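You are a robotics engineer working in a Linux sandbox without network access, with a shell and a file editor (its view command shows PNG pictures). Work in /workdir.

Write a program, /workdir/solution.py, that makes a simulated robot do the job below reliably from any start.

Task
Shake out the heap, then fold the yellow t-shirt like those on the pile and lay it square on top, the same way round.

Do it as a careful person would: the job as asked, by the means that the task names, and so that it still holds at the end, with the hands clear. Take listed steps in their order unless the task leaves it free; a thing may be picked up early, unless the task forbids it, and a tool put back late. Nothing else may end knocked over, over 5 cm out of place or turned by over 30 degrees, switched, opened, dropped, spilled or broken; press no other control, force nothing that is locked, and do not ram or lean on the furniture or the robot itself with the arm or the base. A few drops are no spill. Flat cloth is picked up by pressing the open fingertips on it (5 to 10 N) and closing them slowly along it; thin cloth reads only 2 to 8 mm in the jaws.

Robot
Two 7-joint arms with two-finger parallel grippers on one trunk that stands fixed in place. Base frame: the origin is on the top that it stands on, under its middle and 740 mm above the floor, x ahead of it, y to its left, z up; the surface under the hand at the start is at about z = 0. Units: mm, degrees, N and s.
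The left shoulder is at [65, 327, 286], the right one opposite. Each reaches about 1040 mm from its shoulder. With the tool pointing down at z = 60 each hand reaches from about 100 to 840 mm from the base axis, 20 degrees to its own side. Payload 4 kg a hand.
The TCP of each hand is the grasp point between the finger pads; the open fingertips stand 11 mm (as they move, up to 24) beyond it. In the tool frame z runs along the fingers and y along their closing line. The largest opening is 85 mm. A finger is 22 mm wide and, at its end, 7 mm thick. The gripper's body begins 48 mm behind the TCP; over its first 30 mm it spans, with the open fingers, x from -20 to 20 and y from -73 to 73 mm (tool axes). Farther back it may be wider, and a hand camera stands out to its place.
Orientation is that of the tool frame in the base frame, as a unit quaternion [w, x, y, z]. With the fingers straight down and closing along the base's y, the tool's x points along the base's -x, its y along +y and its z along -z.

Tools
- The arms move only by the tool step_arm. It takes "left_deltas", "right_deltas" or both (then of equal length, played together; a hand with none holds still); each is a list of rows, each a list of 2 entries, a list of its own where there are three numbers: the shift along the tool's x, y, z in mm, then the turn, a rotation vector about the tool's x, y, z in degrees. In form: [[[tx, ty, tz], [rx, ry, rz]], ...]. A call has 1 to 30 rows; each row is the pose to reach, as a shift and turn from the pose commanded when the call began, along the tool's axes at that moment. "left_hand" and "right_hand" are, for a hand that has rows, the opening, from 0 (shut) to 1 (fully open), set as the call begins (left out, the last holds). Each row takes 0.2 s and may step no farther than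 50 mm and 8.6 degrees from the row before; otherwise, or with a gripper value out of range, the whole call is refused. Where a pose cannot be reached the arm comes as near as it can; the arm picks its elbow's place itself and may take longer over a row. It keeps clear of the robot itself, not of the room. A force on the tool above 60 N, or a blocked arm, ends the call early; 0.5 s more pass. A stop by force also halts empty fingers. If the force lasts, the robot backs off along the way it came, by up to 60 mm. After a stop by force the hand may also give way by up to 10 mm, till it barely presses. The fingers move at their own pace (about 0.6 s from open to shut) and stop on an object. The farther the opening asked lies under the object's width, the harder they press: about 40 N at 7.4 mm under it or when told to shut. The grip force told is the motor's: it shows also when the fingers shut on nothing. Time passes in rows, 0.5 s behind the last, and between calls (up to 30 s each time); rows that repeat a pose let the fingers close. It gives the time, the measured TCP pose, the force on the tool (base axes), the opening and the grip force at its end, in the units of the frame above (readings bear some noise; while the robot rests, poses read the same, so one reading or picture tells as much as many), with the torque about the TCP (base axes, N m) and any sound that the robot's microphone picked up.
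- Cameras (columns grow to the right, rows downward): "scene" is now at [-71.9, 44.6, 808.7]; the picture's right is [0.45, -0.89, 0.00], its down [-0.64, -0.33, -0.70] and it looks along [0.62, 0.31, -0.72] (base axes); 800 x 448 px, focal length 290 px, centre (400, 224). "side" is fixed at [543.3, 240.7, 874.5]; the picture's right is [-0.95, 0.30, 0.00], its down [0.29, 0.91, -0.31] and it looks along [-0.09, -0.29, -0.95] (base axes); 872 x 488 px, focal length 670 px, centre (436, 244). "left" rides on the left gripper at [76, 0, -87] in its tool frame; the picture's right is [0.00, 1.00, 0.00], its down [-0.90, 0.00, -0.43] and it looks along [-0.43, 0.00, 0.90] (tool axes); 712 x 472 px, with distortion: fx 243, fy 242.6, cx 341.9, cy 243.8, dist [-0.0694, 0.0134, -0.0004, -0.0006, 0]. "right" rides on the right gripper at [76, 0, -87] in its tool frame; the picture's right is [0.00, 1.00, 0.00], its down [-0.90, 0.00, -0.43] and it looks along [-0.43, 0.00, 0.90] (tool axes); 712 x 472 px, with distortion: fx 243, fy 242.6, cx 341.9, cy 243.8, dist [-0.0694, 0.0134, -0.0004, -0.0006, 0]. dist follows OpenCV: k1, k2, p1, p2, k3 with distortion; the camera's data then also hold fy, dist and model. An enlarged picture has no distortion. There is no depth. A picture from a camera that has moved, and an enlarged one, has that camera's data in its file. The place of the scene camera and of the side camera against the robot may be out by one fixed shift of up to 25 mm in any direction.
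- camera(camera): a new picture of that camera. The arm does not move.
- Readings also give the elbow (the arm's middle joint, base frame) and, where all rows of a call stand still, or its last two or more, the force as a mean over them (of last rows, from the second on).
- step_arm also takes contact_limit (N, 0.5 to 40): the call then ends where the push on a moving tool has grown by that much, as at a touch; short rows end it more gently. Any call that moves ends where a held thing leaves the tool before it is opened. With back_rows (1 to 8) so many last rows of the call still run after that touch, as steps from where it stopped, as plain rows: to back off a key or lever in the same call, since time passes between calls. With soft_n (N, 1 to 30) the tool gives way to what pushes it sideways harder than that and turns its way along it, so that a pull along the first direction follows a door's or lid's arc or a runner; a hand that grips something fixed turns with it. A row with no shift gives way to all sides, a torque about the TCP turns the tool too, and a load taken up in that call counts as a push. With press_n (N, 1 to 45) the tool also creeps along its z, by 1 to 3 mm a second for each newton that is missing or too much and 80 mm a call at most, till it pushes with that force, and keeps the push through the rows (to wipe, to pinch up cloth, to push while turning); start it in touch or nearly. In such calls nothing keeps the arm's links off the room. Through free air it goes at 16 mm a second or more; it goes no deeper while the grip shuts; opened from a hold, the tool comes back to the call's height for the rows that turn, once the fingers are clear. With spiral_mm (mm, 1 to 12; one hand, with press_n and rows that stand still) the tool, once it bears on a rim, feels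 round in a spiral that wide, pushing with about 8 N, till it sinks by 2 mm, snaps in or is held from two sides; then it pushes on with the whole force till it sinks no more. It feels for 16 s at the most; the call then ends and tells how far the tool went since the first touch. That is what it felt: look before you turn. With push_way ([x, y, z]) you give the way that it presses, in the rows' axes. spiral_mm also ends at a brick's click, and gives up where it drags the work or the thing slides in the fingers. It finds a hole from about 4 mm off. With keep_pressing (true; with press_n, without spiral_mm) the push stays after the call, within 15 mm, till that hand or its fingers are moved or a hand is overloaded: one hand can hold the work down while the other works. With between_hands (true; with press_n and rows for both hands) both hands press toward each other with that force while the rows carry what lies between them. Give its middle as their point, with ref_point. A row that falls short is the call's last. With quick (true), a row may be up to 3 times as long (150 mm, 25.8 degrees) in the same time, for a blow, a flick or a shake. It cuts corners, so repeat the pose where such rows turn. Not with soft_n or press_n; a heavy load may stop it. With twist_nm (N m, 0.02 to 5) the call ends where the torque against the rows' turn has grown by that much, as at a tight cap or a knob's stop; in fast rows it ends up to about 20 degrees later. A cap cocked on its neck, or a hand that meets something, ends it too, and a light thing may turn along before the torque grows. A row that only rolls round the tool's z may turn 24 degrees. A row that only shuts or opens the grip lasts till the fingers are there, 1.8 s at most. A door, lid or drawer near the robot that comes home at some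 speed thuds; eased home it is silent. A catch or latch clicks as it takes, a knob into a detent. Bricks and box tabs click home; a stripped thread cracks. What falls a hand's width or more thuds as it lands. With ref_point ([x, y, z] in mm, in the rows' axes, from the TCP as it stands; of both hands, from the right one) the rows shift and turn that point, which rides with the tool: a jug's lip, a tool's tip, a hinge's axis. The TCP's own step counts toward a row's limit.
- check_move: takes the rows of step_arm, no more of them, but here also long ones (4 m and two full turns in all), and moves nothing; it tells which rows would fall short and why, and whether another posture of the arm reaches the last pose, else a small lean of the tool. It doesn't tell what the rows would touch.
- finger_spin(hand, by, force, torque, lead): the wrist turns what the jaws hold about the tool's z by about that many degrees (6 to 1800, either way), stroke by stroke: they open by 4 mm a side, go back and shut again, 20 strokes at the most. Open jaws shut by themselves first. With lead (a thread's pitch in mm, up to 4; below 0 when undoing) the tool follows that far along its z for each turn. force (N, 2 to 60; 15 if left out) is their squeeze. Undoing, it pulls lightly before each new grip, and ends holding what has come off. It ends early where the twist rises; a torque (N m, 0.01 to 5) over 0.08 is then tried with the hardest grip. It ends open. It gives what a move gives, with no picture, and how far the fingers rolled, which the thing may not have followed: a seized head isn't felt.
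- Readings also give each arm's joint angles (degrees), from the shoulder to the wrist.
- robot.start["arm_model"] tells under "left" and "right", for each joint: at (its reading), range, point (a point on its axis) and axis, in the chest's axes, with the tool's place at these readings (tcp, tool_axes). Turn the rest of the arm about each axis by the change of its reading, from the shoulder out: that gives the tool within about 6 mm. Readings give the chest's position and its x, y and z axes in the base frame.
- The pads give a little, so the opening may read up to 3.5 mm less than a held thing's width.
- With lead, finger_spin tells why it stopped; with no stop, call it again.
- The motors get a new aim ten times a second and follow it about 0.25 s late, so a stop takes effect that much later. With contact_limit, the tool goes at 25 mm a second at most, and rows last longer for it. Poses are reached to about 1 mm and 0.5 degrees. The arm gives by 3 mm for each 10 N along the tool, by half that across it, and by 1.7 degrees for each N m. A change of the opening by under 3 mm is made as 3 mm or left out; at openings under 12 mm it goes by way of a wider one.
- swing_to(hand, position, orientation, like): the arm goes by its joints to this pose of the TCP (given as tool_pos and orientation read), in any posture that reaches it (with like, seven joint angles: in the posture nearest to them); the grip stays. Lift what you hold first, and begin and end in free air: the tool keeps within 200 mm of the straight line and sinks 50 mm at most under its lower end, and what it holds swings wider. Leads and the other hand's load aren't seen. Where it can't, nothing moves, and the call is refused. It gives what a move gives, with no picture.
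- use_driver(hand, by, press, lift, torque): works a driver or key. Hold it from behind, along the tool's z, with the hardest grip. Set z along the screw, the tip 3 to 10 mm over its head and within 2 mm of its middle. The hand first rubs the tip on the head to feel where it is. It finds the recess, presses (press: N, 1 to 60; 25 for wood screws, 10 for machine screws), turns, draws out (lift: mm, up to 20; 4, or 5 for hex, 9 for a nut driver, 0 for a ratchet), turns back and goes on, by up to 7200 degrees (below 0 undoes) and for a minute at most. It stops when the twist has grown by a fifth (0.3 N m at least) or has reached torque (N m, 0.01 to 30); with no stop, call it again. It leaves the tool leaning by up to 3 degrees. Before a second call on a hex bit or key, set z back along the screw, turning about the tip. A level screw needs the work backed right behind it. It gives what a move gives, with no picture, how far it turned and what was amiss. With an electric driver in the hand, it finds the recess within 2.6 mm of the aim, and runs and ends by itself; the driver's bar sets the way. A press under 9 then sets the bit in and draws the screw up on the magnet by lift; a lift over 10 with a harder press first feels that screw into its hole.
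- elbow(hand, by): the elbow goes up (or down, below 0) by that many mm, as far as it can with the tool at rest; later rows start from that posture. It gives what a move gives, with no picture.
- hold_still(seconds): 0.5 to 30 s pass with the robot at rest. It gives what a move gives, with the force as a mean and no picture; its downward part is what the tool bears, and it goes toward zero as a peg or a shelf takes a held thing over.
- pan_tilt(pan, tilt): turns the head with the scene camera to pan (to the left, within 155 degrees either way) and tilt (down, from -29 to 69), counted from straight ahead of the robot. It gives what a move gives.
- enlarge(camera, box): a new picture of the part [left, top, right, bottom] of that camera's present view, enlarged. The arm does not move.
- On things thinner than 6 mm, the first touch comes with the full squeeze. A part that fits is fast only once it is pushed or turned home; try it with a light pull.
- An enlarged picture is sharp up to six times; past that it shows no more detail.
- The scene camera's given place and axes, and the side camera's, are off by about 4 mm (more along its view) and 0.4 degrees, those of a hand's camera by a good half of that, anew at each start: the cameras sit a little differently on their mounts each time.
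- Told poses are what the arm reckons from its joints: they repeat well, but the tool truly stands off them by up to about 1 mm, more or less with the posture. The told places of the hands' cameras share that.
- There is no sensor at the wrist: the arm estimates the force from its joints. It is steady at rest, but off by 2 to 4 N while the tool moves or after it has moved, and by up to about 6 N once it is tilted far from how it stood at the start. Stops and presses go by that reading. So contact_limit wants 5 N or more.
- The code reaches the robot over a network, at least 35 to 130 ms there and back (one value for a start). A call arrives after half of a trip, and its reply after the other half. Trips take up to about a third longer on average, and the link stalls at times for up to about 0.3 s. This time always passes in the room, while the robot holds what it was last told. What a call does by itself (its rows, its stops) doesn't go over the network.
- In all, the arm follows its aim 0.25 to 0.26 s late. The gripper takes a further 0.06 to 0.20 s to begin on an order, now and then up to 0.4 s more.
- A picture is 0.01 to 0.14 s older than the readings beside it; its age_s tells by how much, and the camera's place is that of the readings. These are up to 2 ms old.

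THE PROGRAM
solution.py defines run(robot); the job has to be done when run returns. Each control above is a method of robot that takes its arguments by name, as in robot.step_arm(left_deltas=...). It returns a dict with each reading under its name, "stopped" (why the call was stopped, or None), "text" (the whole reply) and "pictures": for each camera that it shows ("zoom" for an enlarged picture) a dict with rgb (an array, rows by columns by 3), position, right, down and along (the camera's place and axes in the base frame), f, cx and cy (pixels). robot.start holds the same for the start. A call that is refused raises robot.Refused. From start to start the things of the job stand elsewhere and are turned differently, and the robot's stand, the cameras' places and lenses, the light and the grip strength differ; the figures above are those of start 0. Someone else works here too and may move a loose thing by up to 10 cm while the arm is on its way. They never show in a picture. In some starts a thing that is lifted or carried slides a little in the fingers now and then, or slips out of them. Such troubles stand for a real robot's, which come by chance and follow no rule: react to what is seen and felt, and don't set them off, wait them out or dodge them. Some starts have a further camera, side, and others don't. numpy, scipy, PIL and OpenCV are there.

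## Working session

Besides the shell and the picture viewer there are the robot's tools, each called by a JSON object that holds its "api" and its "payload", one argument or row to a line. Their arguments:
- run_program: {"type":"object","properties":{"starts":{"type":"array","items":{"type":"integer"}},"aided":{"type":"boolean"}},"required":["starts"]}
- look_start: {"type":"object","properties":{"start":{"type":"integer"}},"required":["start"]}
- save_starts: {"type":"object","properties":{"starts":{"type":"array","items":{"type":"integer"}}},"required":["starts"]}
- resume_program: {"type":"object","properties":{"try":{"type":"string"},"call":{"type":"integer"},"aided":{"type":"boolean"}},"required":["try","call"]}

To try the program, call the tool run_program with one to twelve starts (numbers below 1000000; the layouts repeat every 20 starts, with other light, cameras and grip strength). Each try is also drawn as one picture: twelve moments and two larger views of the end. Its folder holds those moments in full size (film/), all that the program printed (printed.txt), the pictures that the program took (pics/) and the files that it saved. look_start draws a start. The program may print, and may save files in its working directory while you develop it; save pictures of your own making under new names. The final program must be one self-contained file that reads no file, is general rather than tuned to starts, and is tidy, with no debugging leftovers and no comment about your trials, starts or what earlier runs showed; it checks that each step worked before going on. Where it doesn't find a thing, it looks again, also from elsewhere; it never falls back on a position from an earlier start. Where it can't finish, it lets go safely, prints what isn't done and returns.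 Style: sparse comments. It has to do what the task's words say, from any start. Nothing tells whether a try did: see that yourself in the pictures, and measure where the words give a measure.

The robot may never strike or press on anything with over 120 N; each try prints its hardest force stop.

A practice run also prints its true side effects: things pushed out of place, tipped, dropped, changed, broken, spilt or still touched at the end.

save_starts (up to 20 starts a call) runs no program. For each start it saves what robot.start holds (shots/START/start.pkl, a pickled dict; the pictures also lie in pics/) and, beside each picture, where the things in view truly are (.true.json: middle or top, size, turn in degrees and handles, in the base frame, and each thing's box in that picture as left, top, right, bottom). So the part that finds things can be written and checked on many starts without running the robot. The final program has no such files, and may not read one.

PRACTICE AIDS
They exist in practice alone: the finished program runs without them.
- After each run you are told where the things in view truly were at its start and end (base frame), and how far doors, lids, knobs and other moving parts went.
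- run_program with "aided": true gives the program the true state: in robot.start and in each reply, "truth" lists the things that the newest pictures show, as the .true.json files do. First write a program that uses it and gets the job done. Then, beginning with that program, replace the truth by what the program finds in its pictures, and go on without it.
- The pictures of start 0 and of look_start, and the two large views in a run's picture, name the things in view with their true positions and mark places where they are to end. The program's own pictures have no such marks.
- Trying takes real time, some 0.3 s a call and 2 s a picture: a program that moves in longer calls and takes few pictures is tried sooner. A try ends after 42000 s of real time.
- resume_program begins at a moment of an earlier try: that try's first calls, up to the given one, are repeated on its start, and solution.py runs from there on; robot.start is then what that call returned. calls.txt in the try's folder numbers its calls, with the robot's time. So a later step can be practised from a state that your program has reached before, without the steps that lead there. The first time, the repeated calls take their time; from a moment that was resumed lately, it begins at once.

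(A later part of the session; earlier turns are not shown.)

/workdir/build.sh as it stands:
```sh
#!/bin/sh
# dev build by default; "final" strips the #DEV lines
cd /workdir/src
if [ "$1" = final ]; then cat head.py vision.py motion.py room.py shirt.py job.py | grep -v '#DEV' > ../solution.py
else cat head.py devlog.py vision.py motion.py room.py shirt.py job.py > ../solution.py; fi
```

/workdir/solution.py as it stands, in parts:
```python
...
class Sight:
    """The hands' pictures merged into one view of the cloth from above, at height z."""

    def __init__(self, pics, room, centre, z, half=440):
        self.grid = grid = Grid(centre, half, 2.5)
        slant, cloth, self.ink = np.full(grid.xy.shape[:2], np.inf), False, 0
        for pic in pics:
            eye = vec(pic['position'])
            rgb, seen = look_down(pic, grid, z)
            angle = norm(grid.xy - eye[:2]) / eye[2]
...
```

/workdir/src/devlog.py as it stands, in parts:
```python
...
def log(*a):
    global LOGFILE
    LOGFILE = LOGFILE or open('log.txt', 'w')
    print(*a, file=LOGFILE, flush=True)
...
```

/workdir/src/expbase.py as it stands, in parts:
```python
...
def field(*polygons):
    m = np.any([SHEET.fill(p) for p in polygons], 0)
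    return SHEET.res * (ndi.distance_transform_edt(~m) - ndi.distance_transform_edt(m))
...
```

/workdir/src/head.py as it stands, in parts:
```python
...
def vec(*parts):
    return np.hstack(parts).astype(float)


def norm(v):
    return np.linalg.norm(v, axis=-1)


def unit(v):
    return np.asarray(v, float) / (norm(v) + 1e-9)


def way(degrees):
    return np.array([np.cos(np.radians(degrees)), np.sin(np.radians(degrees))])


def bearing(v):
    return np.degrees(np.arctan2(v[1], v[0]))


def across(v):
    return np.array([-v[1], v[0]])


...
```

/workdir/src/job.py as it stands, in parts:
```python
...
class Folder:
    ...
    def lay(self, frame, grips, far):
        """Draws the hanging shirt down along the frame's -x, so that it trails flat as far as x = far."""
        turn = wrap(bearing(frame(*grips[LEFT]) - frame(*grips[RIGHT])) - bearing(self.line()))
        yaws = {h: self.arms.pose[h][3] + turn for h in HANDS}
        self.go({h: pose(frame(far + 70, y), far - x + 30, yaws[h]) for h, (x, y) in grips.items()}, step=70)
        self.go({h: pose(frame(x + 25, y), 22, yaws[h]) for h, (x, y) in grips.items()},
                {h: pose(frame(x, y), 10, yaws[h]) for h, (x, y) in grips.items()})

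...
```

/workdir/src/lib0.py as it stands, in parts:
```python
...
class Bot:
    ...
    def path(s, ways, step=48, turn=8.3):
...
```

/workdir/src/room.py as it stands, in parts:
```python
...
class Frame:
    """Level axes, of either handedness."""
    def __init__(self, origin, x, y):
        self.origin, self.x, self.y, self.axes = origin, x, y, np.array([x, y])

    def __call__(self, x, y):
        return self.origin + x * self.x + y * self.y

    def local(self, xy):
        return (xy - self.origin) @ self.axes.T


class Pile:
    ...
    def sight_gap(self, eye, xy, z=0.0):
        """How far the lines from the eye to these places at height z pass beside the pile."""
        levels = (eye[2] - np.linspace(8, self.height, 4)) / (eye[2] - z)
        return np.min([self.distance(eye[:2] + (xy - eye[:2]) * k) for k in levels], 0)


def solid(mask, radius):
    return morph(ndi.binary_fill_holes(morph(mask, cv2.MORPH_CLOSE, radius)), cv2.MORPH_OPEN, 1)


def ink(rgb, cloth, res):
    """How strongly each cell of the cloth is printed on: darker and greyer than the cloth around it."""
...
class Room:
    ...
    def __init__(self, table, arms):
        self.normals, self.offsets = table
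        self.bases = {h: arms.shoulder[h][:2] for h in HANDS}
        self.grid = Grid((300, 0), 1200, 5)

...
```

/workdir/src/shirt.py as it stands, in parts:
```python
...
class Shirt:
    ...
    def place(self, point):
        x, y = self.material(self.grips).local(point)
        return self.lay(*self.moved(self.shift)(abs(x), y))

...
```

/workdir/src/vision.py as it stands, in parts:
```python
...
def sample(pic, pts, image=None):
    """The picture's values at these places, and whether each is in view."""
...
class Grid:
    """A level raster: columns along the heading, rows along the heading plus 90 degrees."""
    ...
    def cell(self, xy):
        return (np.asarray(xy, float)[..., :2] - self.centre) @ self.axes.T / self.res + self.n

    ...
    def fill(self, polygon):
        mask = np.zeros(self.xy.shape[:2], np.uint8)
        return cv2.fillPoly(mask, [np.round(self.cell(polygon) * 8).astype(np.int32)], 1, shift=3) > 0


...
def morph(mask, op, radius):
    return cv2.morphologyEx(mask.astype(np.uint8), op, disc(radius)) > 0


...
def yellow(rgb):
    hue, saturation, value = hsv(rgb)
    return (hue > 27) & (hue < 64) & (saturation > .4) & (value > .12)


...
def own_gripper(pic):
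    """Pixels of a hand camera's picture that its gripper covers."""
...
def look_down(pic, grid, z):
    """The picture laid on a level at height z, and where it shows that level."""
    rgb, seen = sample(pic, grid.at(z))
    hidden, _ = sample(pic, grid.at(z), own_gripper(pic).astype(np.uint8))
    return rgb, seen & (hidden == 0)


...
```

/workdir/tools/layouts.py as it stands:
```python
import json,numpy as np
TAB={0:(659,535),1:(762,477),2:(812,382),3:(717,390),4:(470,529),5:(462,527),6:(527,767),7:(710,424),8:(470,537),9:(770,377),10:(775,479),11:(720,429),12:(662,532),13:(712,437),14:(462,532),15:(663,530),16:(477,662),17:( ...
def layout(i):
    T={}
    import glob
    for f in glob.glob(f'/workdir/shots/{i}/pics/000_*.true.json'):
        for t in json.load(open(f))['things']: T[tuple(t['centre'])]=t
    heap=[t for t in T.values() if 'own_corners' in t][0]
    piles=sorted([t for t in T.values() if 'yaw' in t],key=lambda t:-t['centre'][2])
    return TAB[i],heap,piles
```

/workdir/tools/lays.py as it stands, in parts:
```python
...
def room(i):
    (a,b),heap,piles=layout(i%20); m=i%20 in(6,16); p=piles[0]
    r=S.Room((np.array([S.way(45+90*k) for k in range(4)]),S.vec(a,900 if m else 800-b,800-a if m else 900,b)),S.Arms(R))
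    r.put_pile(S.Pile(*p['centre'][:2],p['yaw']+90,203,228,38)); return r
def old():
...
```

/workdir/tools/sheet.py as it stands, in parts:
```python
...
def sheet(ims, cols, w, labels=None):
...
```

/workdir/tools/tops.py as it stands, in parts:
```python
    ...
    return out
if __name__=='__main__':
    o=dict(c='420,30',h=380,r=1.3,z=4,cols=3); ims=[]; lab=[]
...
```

View /workdir/v/a.png

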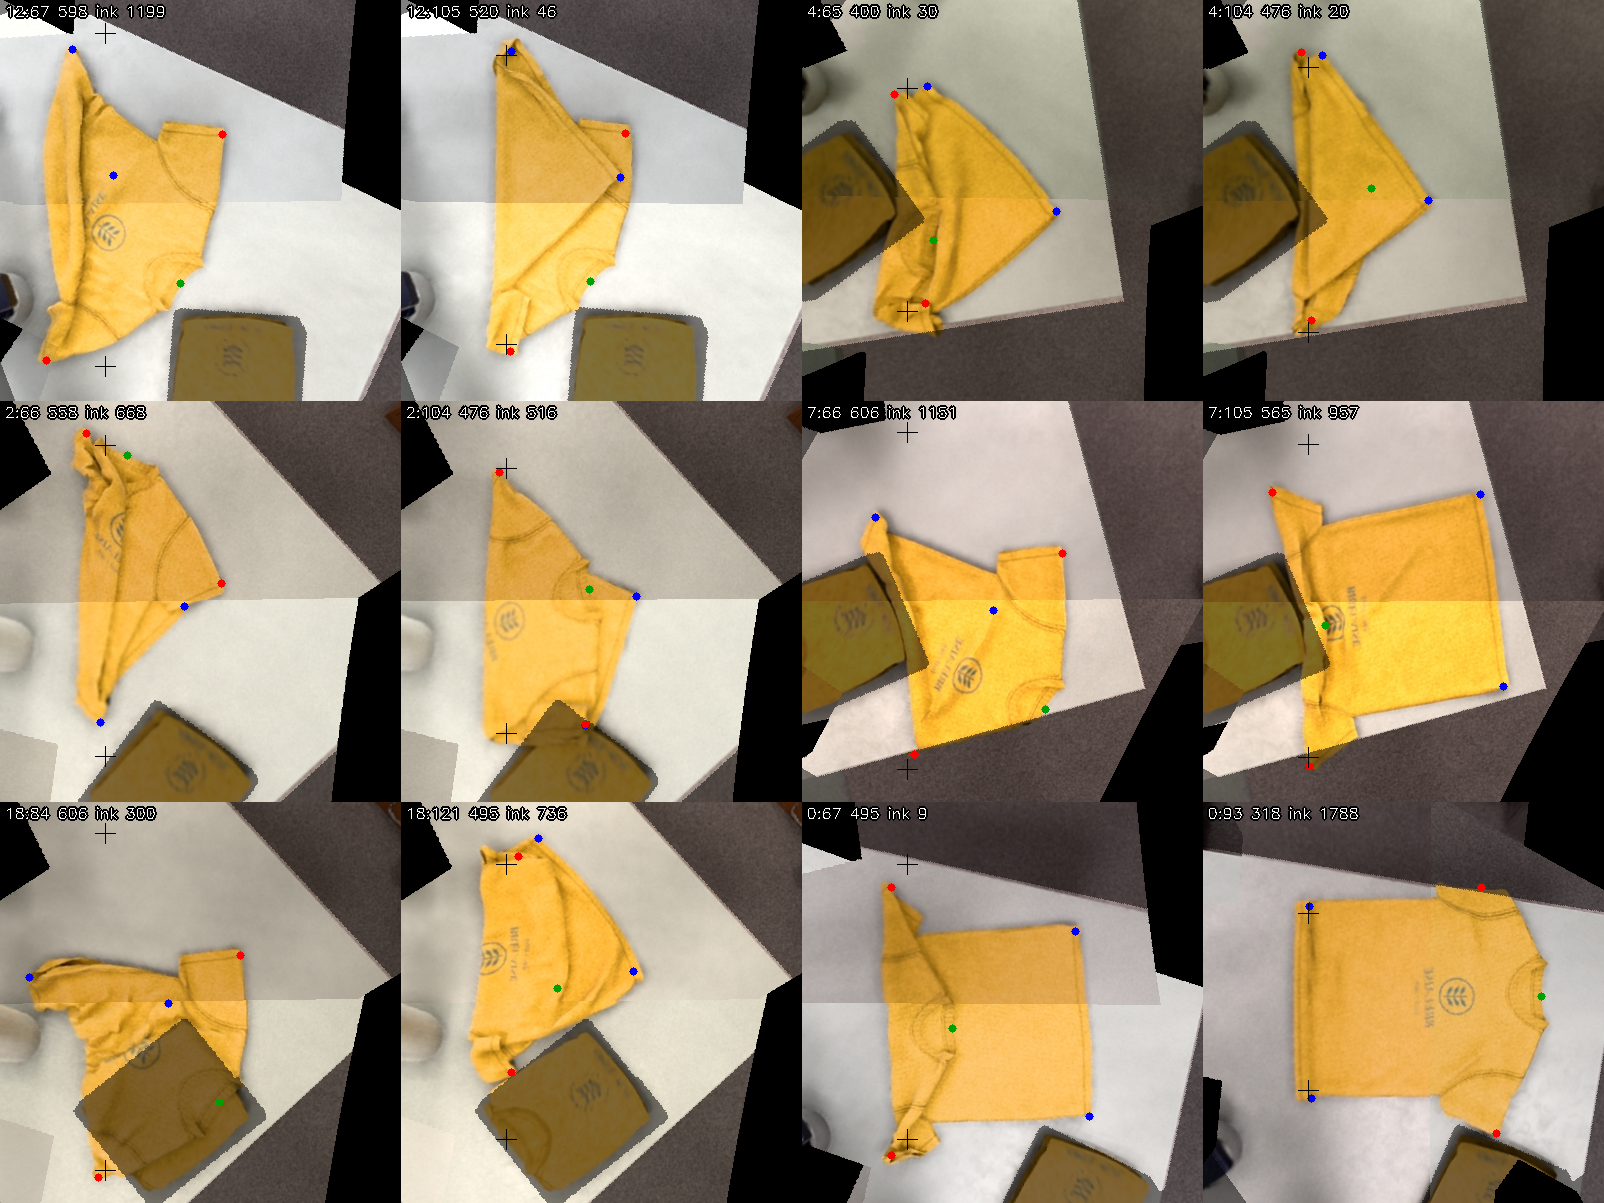

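```bash
cd /workdir && cat > /tmp/t2.py <<'E'
import sys; sys.path[:0]=['/workdir','/workdir/tools']
from lays import *; import cv2; from sheet import sheet
C={c[0]:c for c in old()}; ims=[]
for name,logo,neck in(('7:66',(967-802,675-401),(1045-802,709-401)),('12:67',(108,232),(181,283)),('0:93',(1456-1203,995-802),(1541-1203,996-802))):
    _,pics,r,f,sp,t=C[name]; g0=S.Grid((170,0),360,1.8); a,b=[f(*g0.place(p)) for p in(logo,neck)]; y=S.unit(b-a); F=S.Frame(b-465*y,-S.across(y),y); print(S.norm(b-a),F.local(t[:,:2]).round())
    X,Y=np.meshgrid(np.arange(-300,300),np.arange(500,-20,-1)); pl=F.origin+np.dstack([X,Y])@F.axes
    best=np.full(pl.shape[:2],np.inf); im=np.zeros(pl.shape[:2]+(3,),np.uint8)
    for p in pics:
        P=np.dstack([pl,np.full(pl.shape[:2],3)]); rgb,seen=S.sample(p,P); a=S.norm(pl-p['position'][:2]); k=seen&(a<best); best[k]=a[k]; im[k]=rgb[k][:,::-1]
    for x in range(-250,300,50):
        for yy in range(0,500,50): cv2.circle(im,(x+300,500-yy),1,(255,0,0),-1)
    cv2.polylines(im,[(S.OUTLINE*[1,-1]+[300,500]).astype(np.int32)],True,(0,0,255)); ims.append(im)
cv2.imwrite('/workdir/v/a.png',np.hstack(ims))
E
python /tmp/t2.py
```

```text
153.1587411802622 [[ 126.  309.]
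 [ 195.   48.]
 [ 269.  382.]
 [-168.  283.]
 [  -0.  466.]]
160.290985398163 [[  89.  255.]
 [ 232.   64.]
 [ 261.  374.]
 [-253.  347.]
 [  -1.  465.]]
153.01058786846346 [[-190.   55.]
 [ 155.   46.]
 [ 195.  355.]
 [-248.  387.]
 [  -1.  465.]]
```

View /workdir/v/a.png

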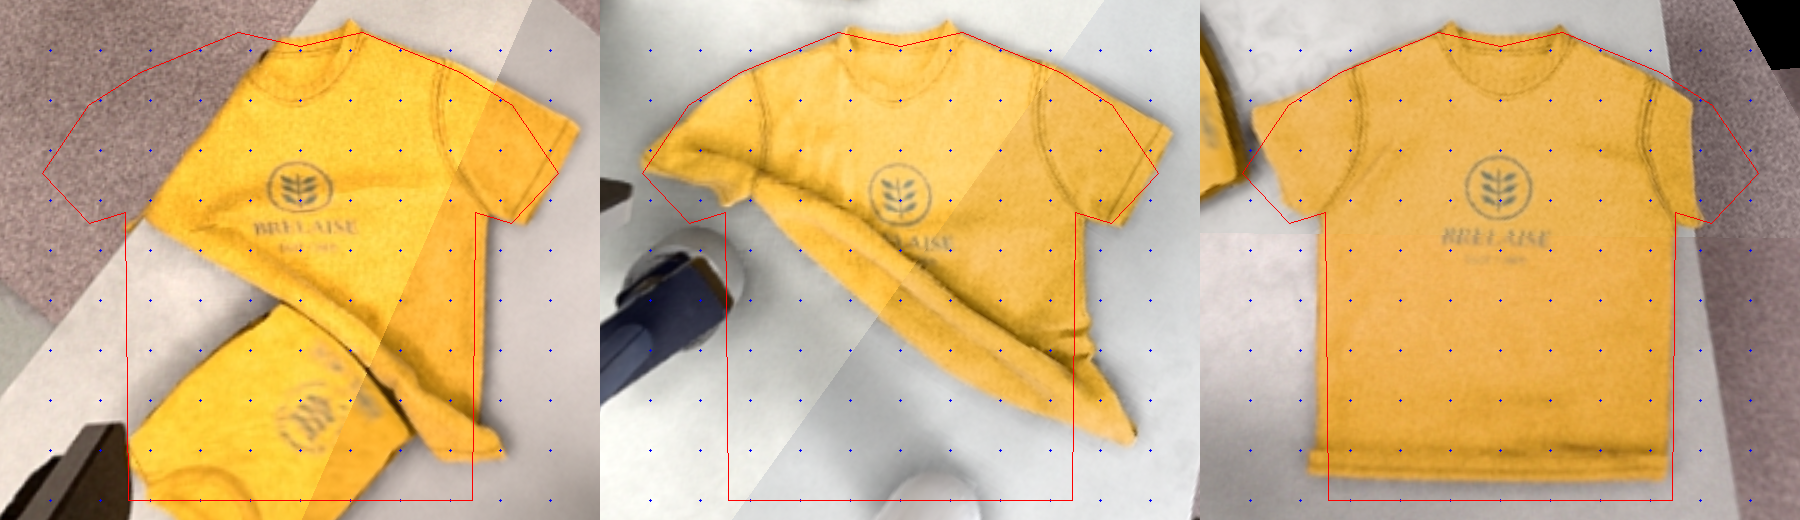

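```bash
cd /workdir && mkdir -p old && cp -r src old/src_007 && cat > src/shirt.py <<'E'
# ---------------------------------------------------------------- the shirt

# The flat shirt: x from its middle line, y from the hem to the collar.
HALF = np.array([(176, 0), (178, 291), (222, 276), (275, 371), (150, 438), (66, 468), (52, 479)], float)
OUTLINE = np.vstack([HALF, (0, 467), HALF[::-1] * [-1, 1]])
BODY, MIDDLE = 176.0, 238.0  # half the width, and where it is folded in half
PRINT = vec(0, 300)
HOLDS = {'hem': vec(155, 21), 'sleeve': vec(245, 361), 'shoulder': vec(135, 421), 'neck': vec(72, 442)}
WAIST = vec(138, MIDDLE), vec(-138, MIDDLE)
SHEET = Grid((0, MIDDLE), 440, 3)


class Lost(Exception):
    pass


class Shape:
    """An outline that can be matched to the cloth's rim."""

    def __init__(self, *polygons):
        inside = np.any([SHEET.fill(p) for p in polygons], 0)
        self.field = SHEET.res * (ndi.distance_transform_edt(~inside) - ndi.distance_transform_edt(inside))
        self.field -= np.sign(self.field) * SHEET.res / 2
        self.edge = SHEET.xy[inside & (self.field > -2)]
        self.core = SHEET.xy[::3, ::3][self.field[::3, ::3] < -12]

    def outside(self, xy):
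        return ndi.map_coordinates(self.field, SHEET.cell(np.atleast_2d(xy)).T[::-1], order=1, mode='nearest')

    def match(self, rim, guess):
        pivot = guess.local(rim.mean(0))

        def frame(p):
            x, y = -guess.sense * across(way(p[2])), way(p[2])
            return Frame(p[:2] - pivot[0] * x - pivot[1] * y, x, y)

        best = vec(rim.mean(0), bearing(guess.y))
        for scale in (15, 5):
            best = optimize.least_squares(lambda p: self.outside(frame(p).local(rim)), best, loss='cauchy', f_scale=scale, max_nfev=25).x
        return frame(best)


FLAT = Shape(OUTLINE)
HALVED = Shape(np.maximum(OUTLINE - (0, MIDDLE), (-np.inf, 0)), np.array([(BODY, 0), (BODY, MIDDLE), (-BODY, MIDDLE), (-BODY, 0)]))


class Sight:
    """The hands' pictures merged into one view of the cloth from above, at height z."""

    def __init__(self, pics, room, centre, z, half=440):
        self.grid = grid = Grid(centre, half, 2.5)
        slant, cloth, self.ink = np.full(grid.xy.shape[:2], np.inf), False, 0
        for pic in pics:
            eye = vec(pic['position'])
            rgb, seen = look_down(pic, grid, z)
            angle = norm(grid.xy - eye[:2]) / eye[2]
            take = seen & (angle < slant) & (room.pile.sight_gap(eye, grid.xy, z) > 12)
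            found = solid(yellow(rgb), 1)
            slant, cloth = np.where(take, angle, slant), np.where(take, found, cloth)
            self.ink = np.where(take, ink(rgb, found, grid.res), self.ink)
        self.known = np.isfinite(slant) & (room.inside(grid.xy) > 0)
        parts, _ = ndi.label(morph(cloth & self.known, cv2.MORPH_OPEN, 2))
        areas = np.bincount(parts.ravel()) * grid.res ** 2
        areas[0] = 0
        self.cloth = cloth & self.known & morph(areas[parts] > max(1200, areas.max() / 8), cv2.MORPH_DILATE, 4)
        self.bare = self.known & ~self.cloth
        rim = self.cloth & morph(self.bare, cv2.MORPH_DILATE, 1)
        self.points, self.rim = grid.xy[self.cloth], grid.xy[rim]
        self.from_rim = ndi.distance_transform_edt(~rim) * grid.res

    def read(self, image, xy):
        column, row = np.moveaxis(self.grid.cell(xy), -1, 0)
        return ndi.map_coordinates(image.astype(np.float32), np.atleast_1d(row, column), order=0)

    def traced(self, line, slack=9):
        """The share of these places that the cloth's rim runs along."""
        return np.mean((self.read(self.from_rim, line) < slack) & (self.read(self.known, line) > 0))

    def crossed(self, line, slack=14):
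        """The share of these places that are in view but far from the cloth's rim."""
        return np.mean((self.read(self.from_rim, line) > slack) & (self.read(self.known, line) > 0))

    def end(self, tip):
        """Where to pinch an end of the cloth, the direction inward, and how blunt or hidden that end is."""
        near = self.points[norm(self.points - tip) < 45]
        inward = unit(near.mean(0) - tip)
        hidden = 1 - self.read(self.bare, tip - inward * 10)[0]
        return tip + inward * 20, inward, len(near) * self.grid.res ** 2 / 300 + 30 * hidden

    def print_near(self, xy):
        """The middle of the print, if it shows near this place."""
        weights = self.ink[self.cloth] * (norm(self.points - xy) < 110)
        log('   ink', round(weights.sum() * 6.25))  #DEV
        return weights @ self.points / weights.sum() if weights.sum() * self.grid.res ** 2 > 200 else None


def hanging(left, right):
    """The shirt's frame as it hangs from these two points: y toward the left hand, x down into its larger part."""
    middle, line = (left + right) / 2, unit(left - right)
    return Frame(middle, across(line) * np.sign(across(line) @ ((0, 230) - middle) + 1e-6), line)


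class Shirt:
    """Explains a sight as the shirt, doubled over between two grips. Its frame places the flap that trails farther."""

    def __init__(self, sight, lay, span):
        self.sight, self.lay = sight, lay
        raster = Grid((220, 0), 390, 6)
        places = lay.place(raster.xy)
        cloth = sight.read(sight.cloth, places) > 0
        weight = sight.read(sight.known, places) * np.clip((raster.xy[..., 0] + 30) / 110, .2, 1)

        def overlap(grips, shift):
            moved, flaps = Frame(shift[:2], way(shift[2]), way(shift[2] + 90)), hanging(*grips).local(OUTLINE)
            model = raster.fill(moved.place(flaps)) | raster.fill(moved.place(flaps * [-1, 1]))
            model &= raster.xy[..., 0] > min(shift[0], -10) - 10
            return weight[model & cloth].sum() / (weight[model | cloth].sum() + 1)

        def refine(grips):
            shift, best = start, overlap(grips, start)
            for step in (16, 16, 16, 8, 8, 4):
                for change in np.vstack([np.eye(3), -np.eye(3)]) * [step, step, step / 4]:
                    score = overlap(grips, shift + change)
                    if score > best:
                        shift, best = shift + change, score
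            return best, grips, shift

        ring = cv2.findContours((FLAT.field < -18).astype(np.uint8), cv2.RETR_EXTERNAL, cv2.CHAIN_APPROX_NONE)[0][0]
        ring, start = SHEET.place(ring[::8, 0]), vec(-20, 0, 0)
        pairs = [(a, b) for a in ring[ring[:, 0] >= 0] for b in ring if abs(norm(a - b) - np.clip(span, 150, 520)) < 50]
        pairs = sorted(pairs, key=lambda grips: -overlap(grips, start))[:16]
        self.fit, self.grips, shift = max(map(refine, pairs), key=lambda r: r[0])
        self.hung = hanging(*self.grips)
        depths = self.hung.local(OUTLINE)[:, 0]
        if -depths.min() > depths.max():
            self.hung = Frame(self.hung.origin, -self.hung.x, self.hung.y)
        origin, x, y = lay.place(Frame(shift[:2], way(shift[2]), way(shift[2] + 90)).place(self.hung.local(np.eye(3)[:, 1:])))
        self.frame = Frame(origin, x - origin, y - origin)
        rim = sight.rim[lay.local(sight.rim)[:, 0] > 40][::3]
        if len(rim) > 30:
            self.frame = FLAT.match(rim, self.frame)

    def mirrored(self, point):
        return self.hung.place(self.hung.local(point) * [-1, 1])

    def single(self, point):
        """Whether this point lies on the trailing flap, clear of the other one."""
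        return self.hung.local(point)[0] > 45 and FLAT.outside(self.mirrored(point))[0] > 18

    def edge_near(self, point, radius=50):
        return self.frame.place(FLAT.edge[norm(FLAT.edge - point) < radius])

    def face_up(self):
        """Whether the trailing flap lies face up; a print that is not seen is taken to face the table."""
        on_flap = self.hung.local(PRINT)[0] > 0
        shows = self.sight.print_near(self.frame.place(PRINT if on_flap else self.mirrored(PRINT))) is not None
        return shows == on_flap

    def holds(self):
        """Where the shirt can be taken, as (name, side, place, direction inward, whether that part lies flat)."""
        found = []
        for (name, point), side in itertools.product(HOLDS.items(), (1, -1)):
            point = point * [side, 1]
            if self.single(point) and self.sight.traced(self.edge_near(point)) > .55:
                found.append((name, side, self.frame.place(point), unit(self.frame.place(vec(0, MIDDLE) - point) - self.frame.origin), True))
        for grip, sign in zip(self.grips, (1, -1)):
            name = min(('hem', 'sleeve'), key=lambda n: norm(HOLDS[n] - np.abs(grip)))
            points = self.sight.points[self.lay.local(self.sight.points)[:, 0] < 70]
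            if norm(HOLDS[name] - np.abs(grip)) < 60 and len(points):
                spot, inward, blunt = self.sight.end(points[np.argmax(points @ (sign * self.lay.y - .3 * self.lay.x))])
                if blunt < 8:
                    found.append((name, np.sign(grip[0]), spot, inward, False))
        return found

    def lies_open(self):
        """Whether it lies flat enough to be folded, with its waist found for sure."""
        sight, core = self.sight, FLAT.core
        bare = sight.read(sight.bare, self.frame.place(core))
        doubled = np.mean(self.hung.local(core)[:, 0] < -15)
        waist = (np.abs(core[:, 1] - MIDDLE) < 110) & (np.abs(core[:, 0]) < BODY - 15)
        seams = [self.edge_near(vec(side * BODY, MIDDLE - 60), 80) for side in (1, -1)]
        ends = max(sight.traced(self.edge_near(vec(0, y), 150)) for y in (0, 2 * MIDDLE))
        log('   open', np.round([doubled, bare.mean(), bare[waist].mean(), *map(sight.traced, seams), *map(sight.crossed, seams), ends], 2).tolist())  #DEV
        return (doubled < .1 and bare.mean() < .14 and bare[waist].mean() < .02 and ends > .4
                and max(map(sight.traced, seams)) > .6 and max(map(sight.crossed, seams)) < .35)


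E
python - <<'E'
s=open('/workdir/src/room.py').read()
s=s.replace("""        self.origin, self.x, self.y, self.axes = origin, x, y, np.array([x, y])

    def __call__(self, x, y):
        return self.origin + x * self.x + y * self.y
""","""        self.origin, self.x, self.y, self.axes = origin, x, y, np.array([x, y])
        self.sense = np.sign(across(x) @ y)

    def __call__(self, x, y):
        return self.origin + x * self.x + y * self.y

    def place(self, xy):
        return self.origin + xy @ self.axes
""")
open('/workdir/src/room.py','w').write(s)
E
./build.sh; cat > tools/fits.py <<'E'
"draws the shirt fit on real lays"
import sys,time; sys.path[:0]=['/workdir','/workdir/tools']
from lays import *; import cv2; from sheet import sheet
def show(cases,out,cols=4):
  ims=[];lab=[]
  for name,pics,r,f,sp,t in cases:
    msgs=[]; S.log=lambda *a: msgs.append(' '.join(map(str,a)).strip())
    t0=time.time(); s=S.Sight(pics,r,f(190,0),3); t1=time.time(); sh=S.Shirt(s,f,sp); t2=time.time(); H=sh.holds(); op=sh.lies_open(); up=sh.face_up()
    g=S.Grid((190,0),360,1.8); pl=f.origin+g.xy@f.axes
    best=np.full(pl.shape[:2],np.inf); im=np.zeros(pl.shape[:2]+(3,),np.uint8)
    for p in pics:
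        P=np.dstack([pl,np.full(pl.shape[:2],3)]); rgb,seen=S.sample(p,P); seen&=S.sample(p,P,S.own_gripper(p).astype(np.uint8))[0]==0; a=S.norm(pl-p['position'][:2]); k=seen&(a<best); best[k]=a[k]; im[k]=rgb[k][:,::-1]
    im[s.read(s.known,pl)==0]//=2; px=lambda q:g.cell(f.local(q)).astype(np.int32)
    E=S.FLAT.edge; d=sh.hung.local(E)[:,0]
    for q in px(sh.frame.place(E[d>0])): cv2.circle(im,tuple(q.tolist()),0,(0,0,255),-1)
    for q in px(sh.frame.place(sh.mirrored(E[d<=0]))): cv2.circle(im,tuple(q.tolist()),0,(255,0,0),-1)
    for k,q in enumerate([] if t is None else t): cv2.circle(im,tuple(px(q[:2]).tolist()),3,[(255,0,0),(255,0,0),(0,0,255),(0,0,255),(0,160,0)][k],-1)
    for n,side,q,inw,flat in H: cv2.putText(im,n[:2],tuple((px(q)+[5,-3]).tolist()),0,.4,(0,0,0)); cv2.drawMarker(im,tuple(px(q).tolist()),(0,0,0) if flat else (255,0,255),markerSize=9)
    ims.append(im); lab.append(f'{name} {sp:.0f} fit {sh.fit:.2f} open {int(op)} up {int(up)}'); print(name,sh.grips,msgs,round(t1-t0,1),round(t2-t1,1))
  cv2.imwrite(out,sheet(ims,cols,401,lab))
if __name__=='__main__': show(old(),'/workdir/v/a.png')
E
python tools/fits.py
```

```text
12:67 (array([195., 394.]), array([-159.,   67.])) ['open [0.42, 0.35, 0.28, 0.0, 0.62, 0.79, 0.21, 0.98]', 'ink 1109'] 0.1 0.1
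12:105 (array([195., 394.]), array([-159.,   67.])) ['open [0.42, 0.54, 0.58, 0.0, 0.15, 1.0, 0.77, 1.0]', 'ink 9'] 0.1 0.1
4:65 (array([159., 109.]), array([-165.,  409.])) ['open [0.41, 0.24, 0.08, 0.13, 1.0, 0.28, 0.0, 0.83]', 'ink 1'] 0.1 0.1
4:104 (array([147., 418.]), array([-159.,   43.])) ['open [0.48, 0.27, 0.17, 0.0, 0.34, 0.43, 0.53, 0.23]', 'ink 8'] 0.1 0.1
2:66 (array([159.,  61.]), array([-165.,  409.])) ['open [0.45, 0.48, 0.58, 0.0, 0.0, 1.0, 0.08, 0.8]', 'ink 620'] 0.1 0.1
2:104 (array([159., 181.]), array([-243.,  352.])) ['open [0.45, 0.47, 0.43, 0.28, 0.34, 0.6, 0.58, 0.26]', 'ink 470'] 0.1 0.1
7:66 (array([225., 322.]), array([-159.,   19.])) ['open [0.24, 0.08, 0.13, 0.0, 1.0, 0.85, 0.0, 0.56]', 'ink 1136'] 0.1 0.1
7:105 (array([243., 367.]), array([-237.,  370.])) ['open [0.15, 0.06, 0.0, 1.0, 1.0, 0.0, 0.0, 1.0]', 'ink 954'] 0.1 0.1
18:84 (array([171., 406.]), array([-135.,   19.])) ['open [0.38, 0.35, 0.25, 0.0, 0.3, 1.0, 0.57, 0.29]', 'ink 297'] 0.1 0.1
18:121 (array([123., 430.]), array([-159.,   67.])) ['open [0.37, 0.42, 0.46, 0.7, 0.21, 0.0, 0.74, 0.73]', 'ink 369'] 0.1 0.1
0:67 (array([240., 346.]), array([-237.,  370.])) ['open [0.18, 0.23, 0.0, 0.26, 1.0, 0.04, 0.0, 1.0]', 'ink 3'] 0.1 0.1
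0:93 (array([153.,  19.]), array([-159.,   43.])) ['open [0.01, 0.03, 0.0, 1.0, 1.0, 0.0, 0.0, 1.0]', 'ink 1770'] 0.1 0.1
```

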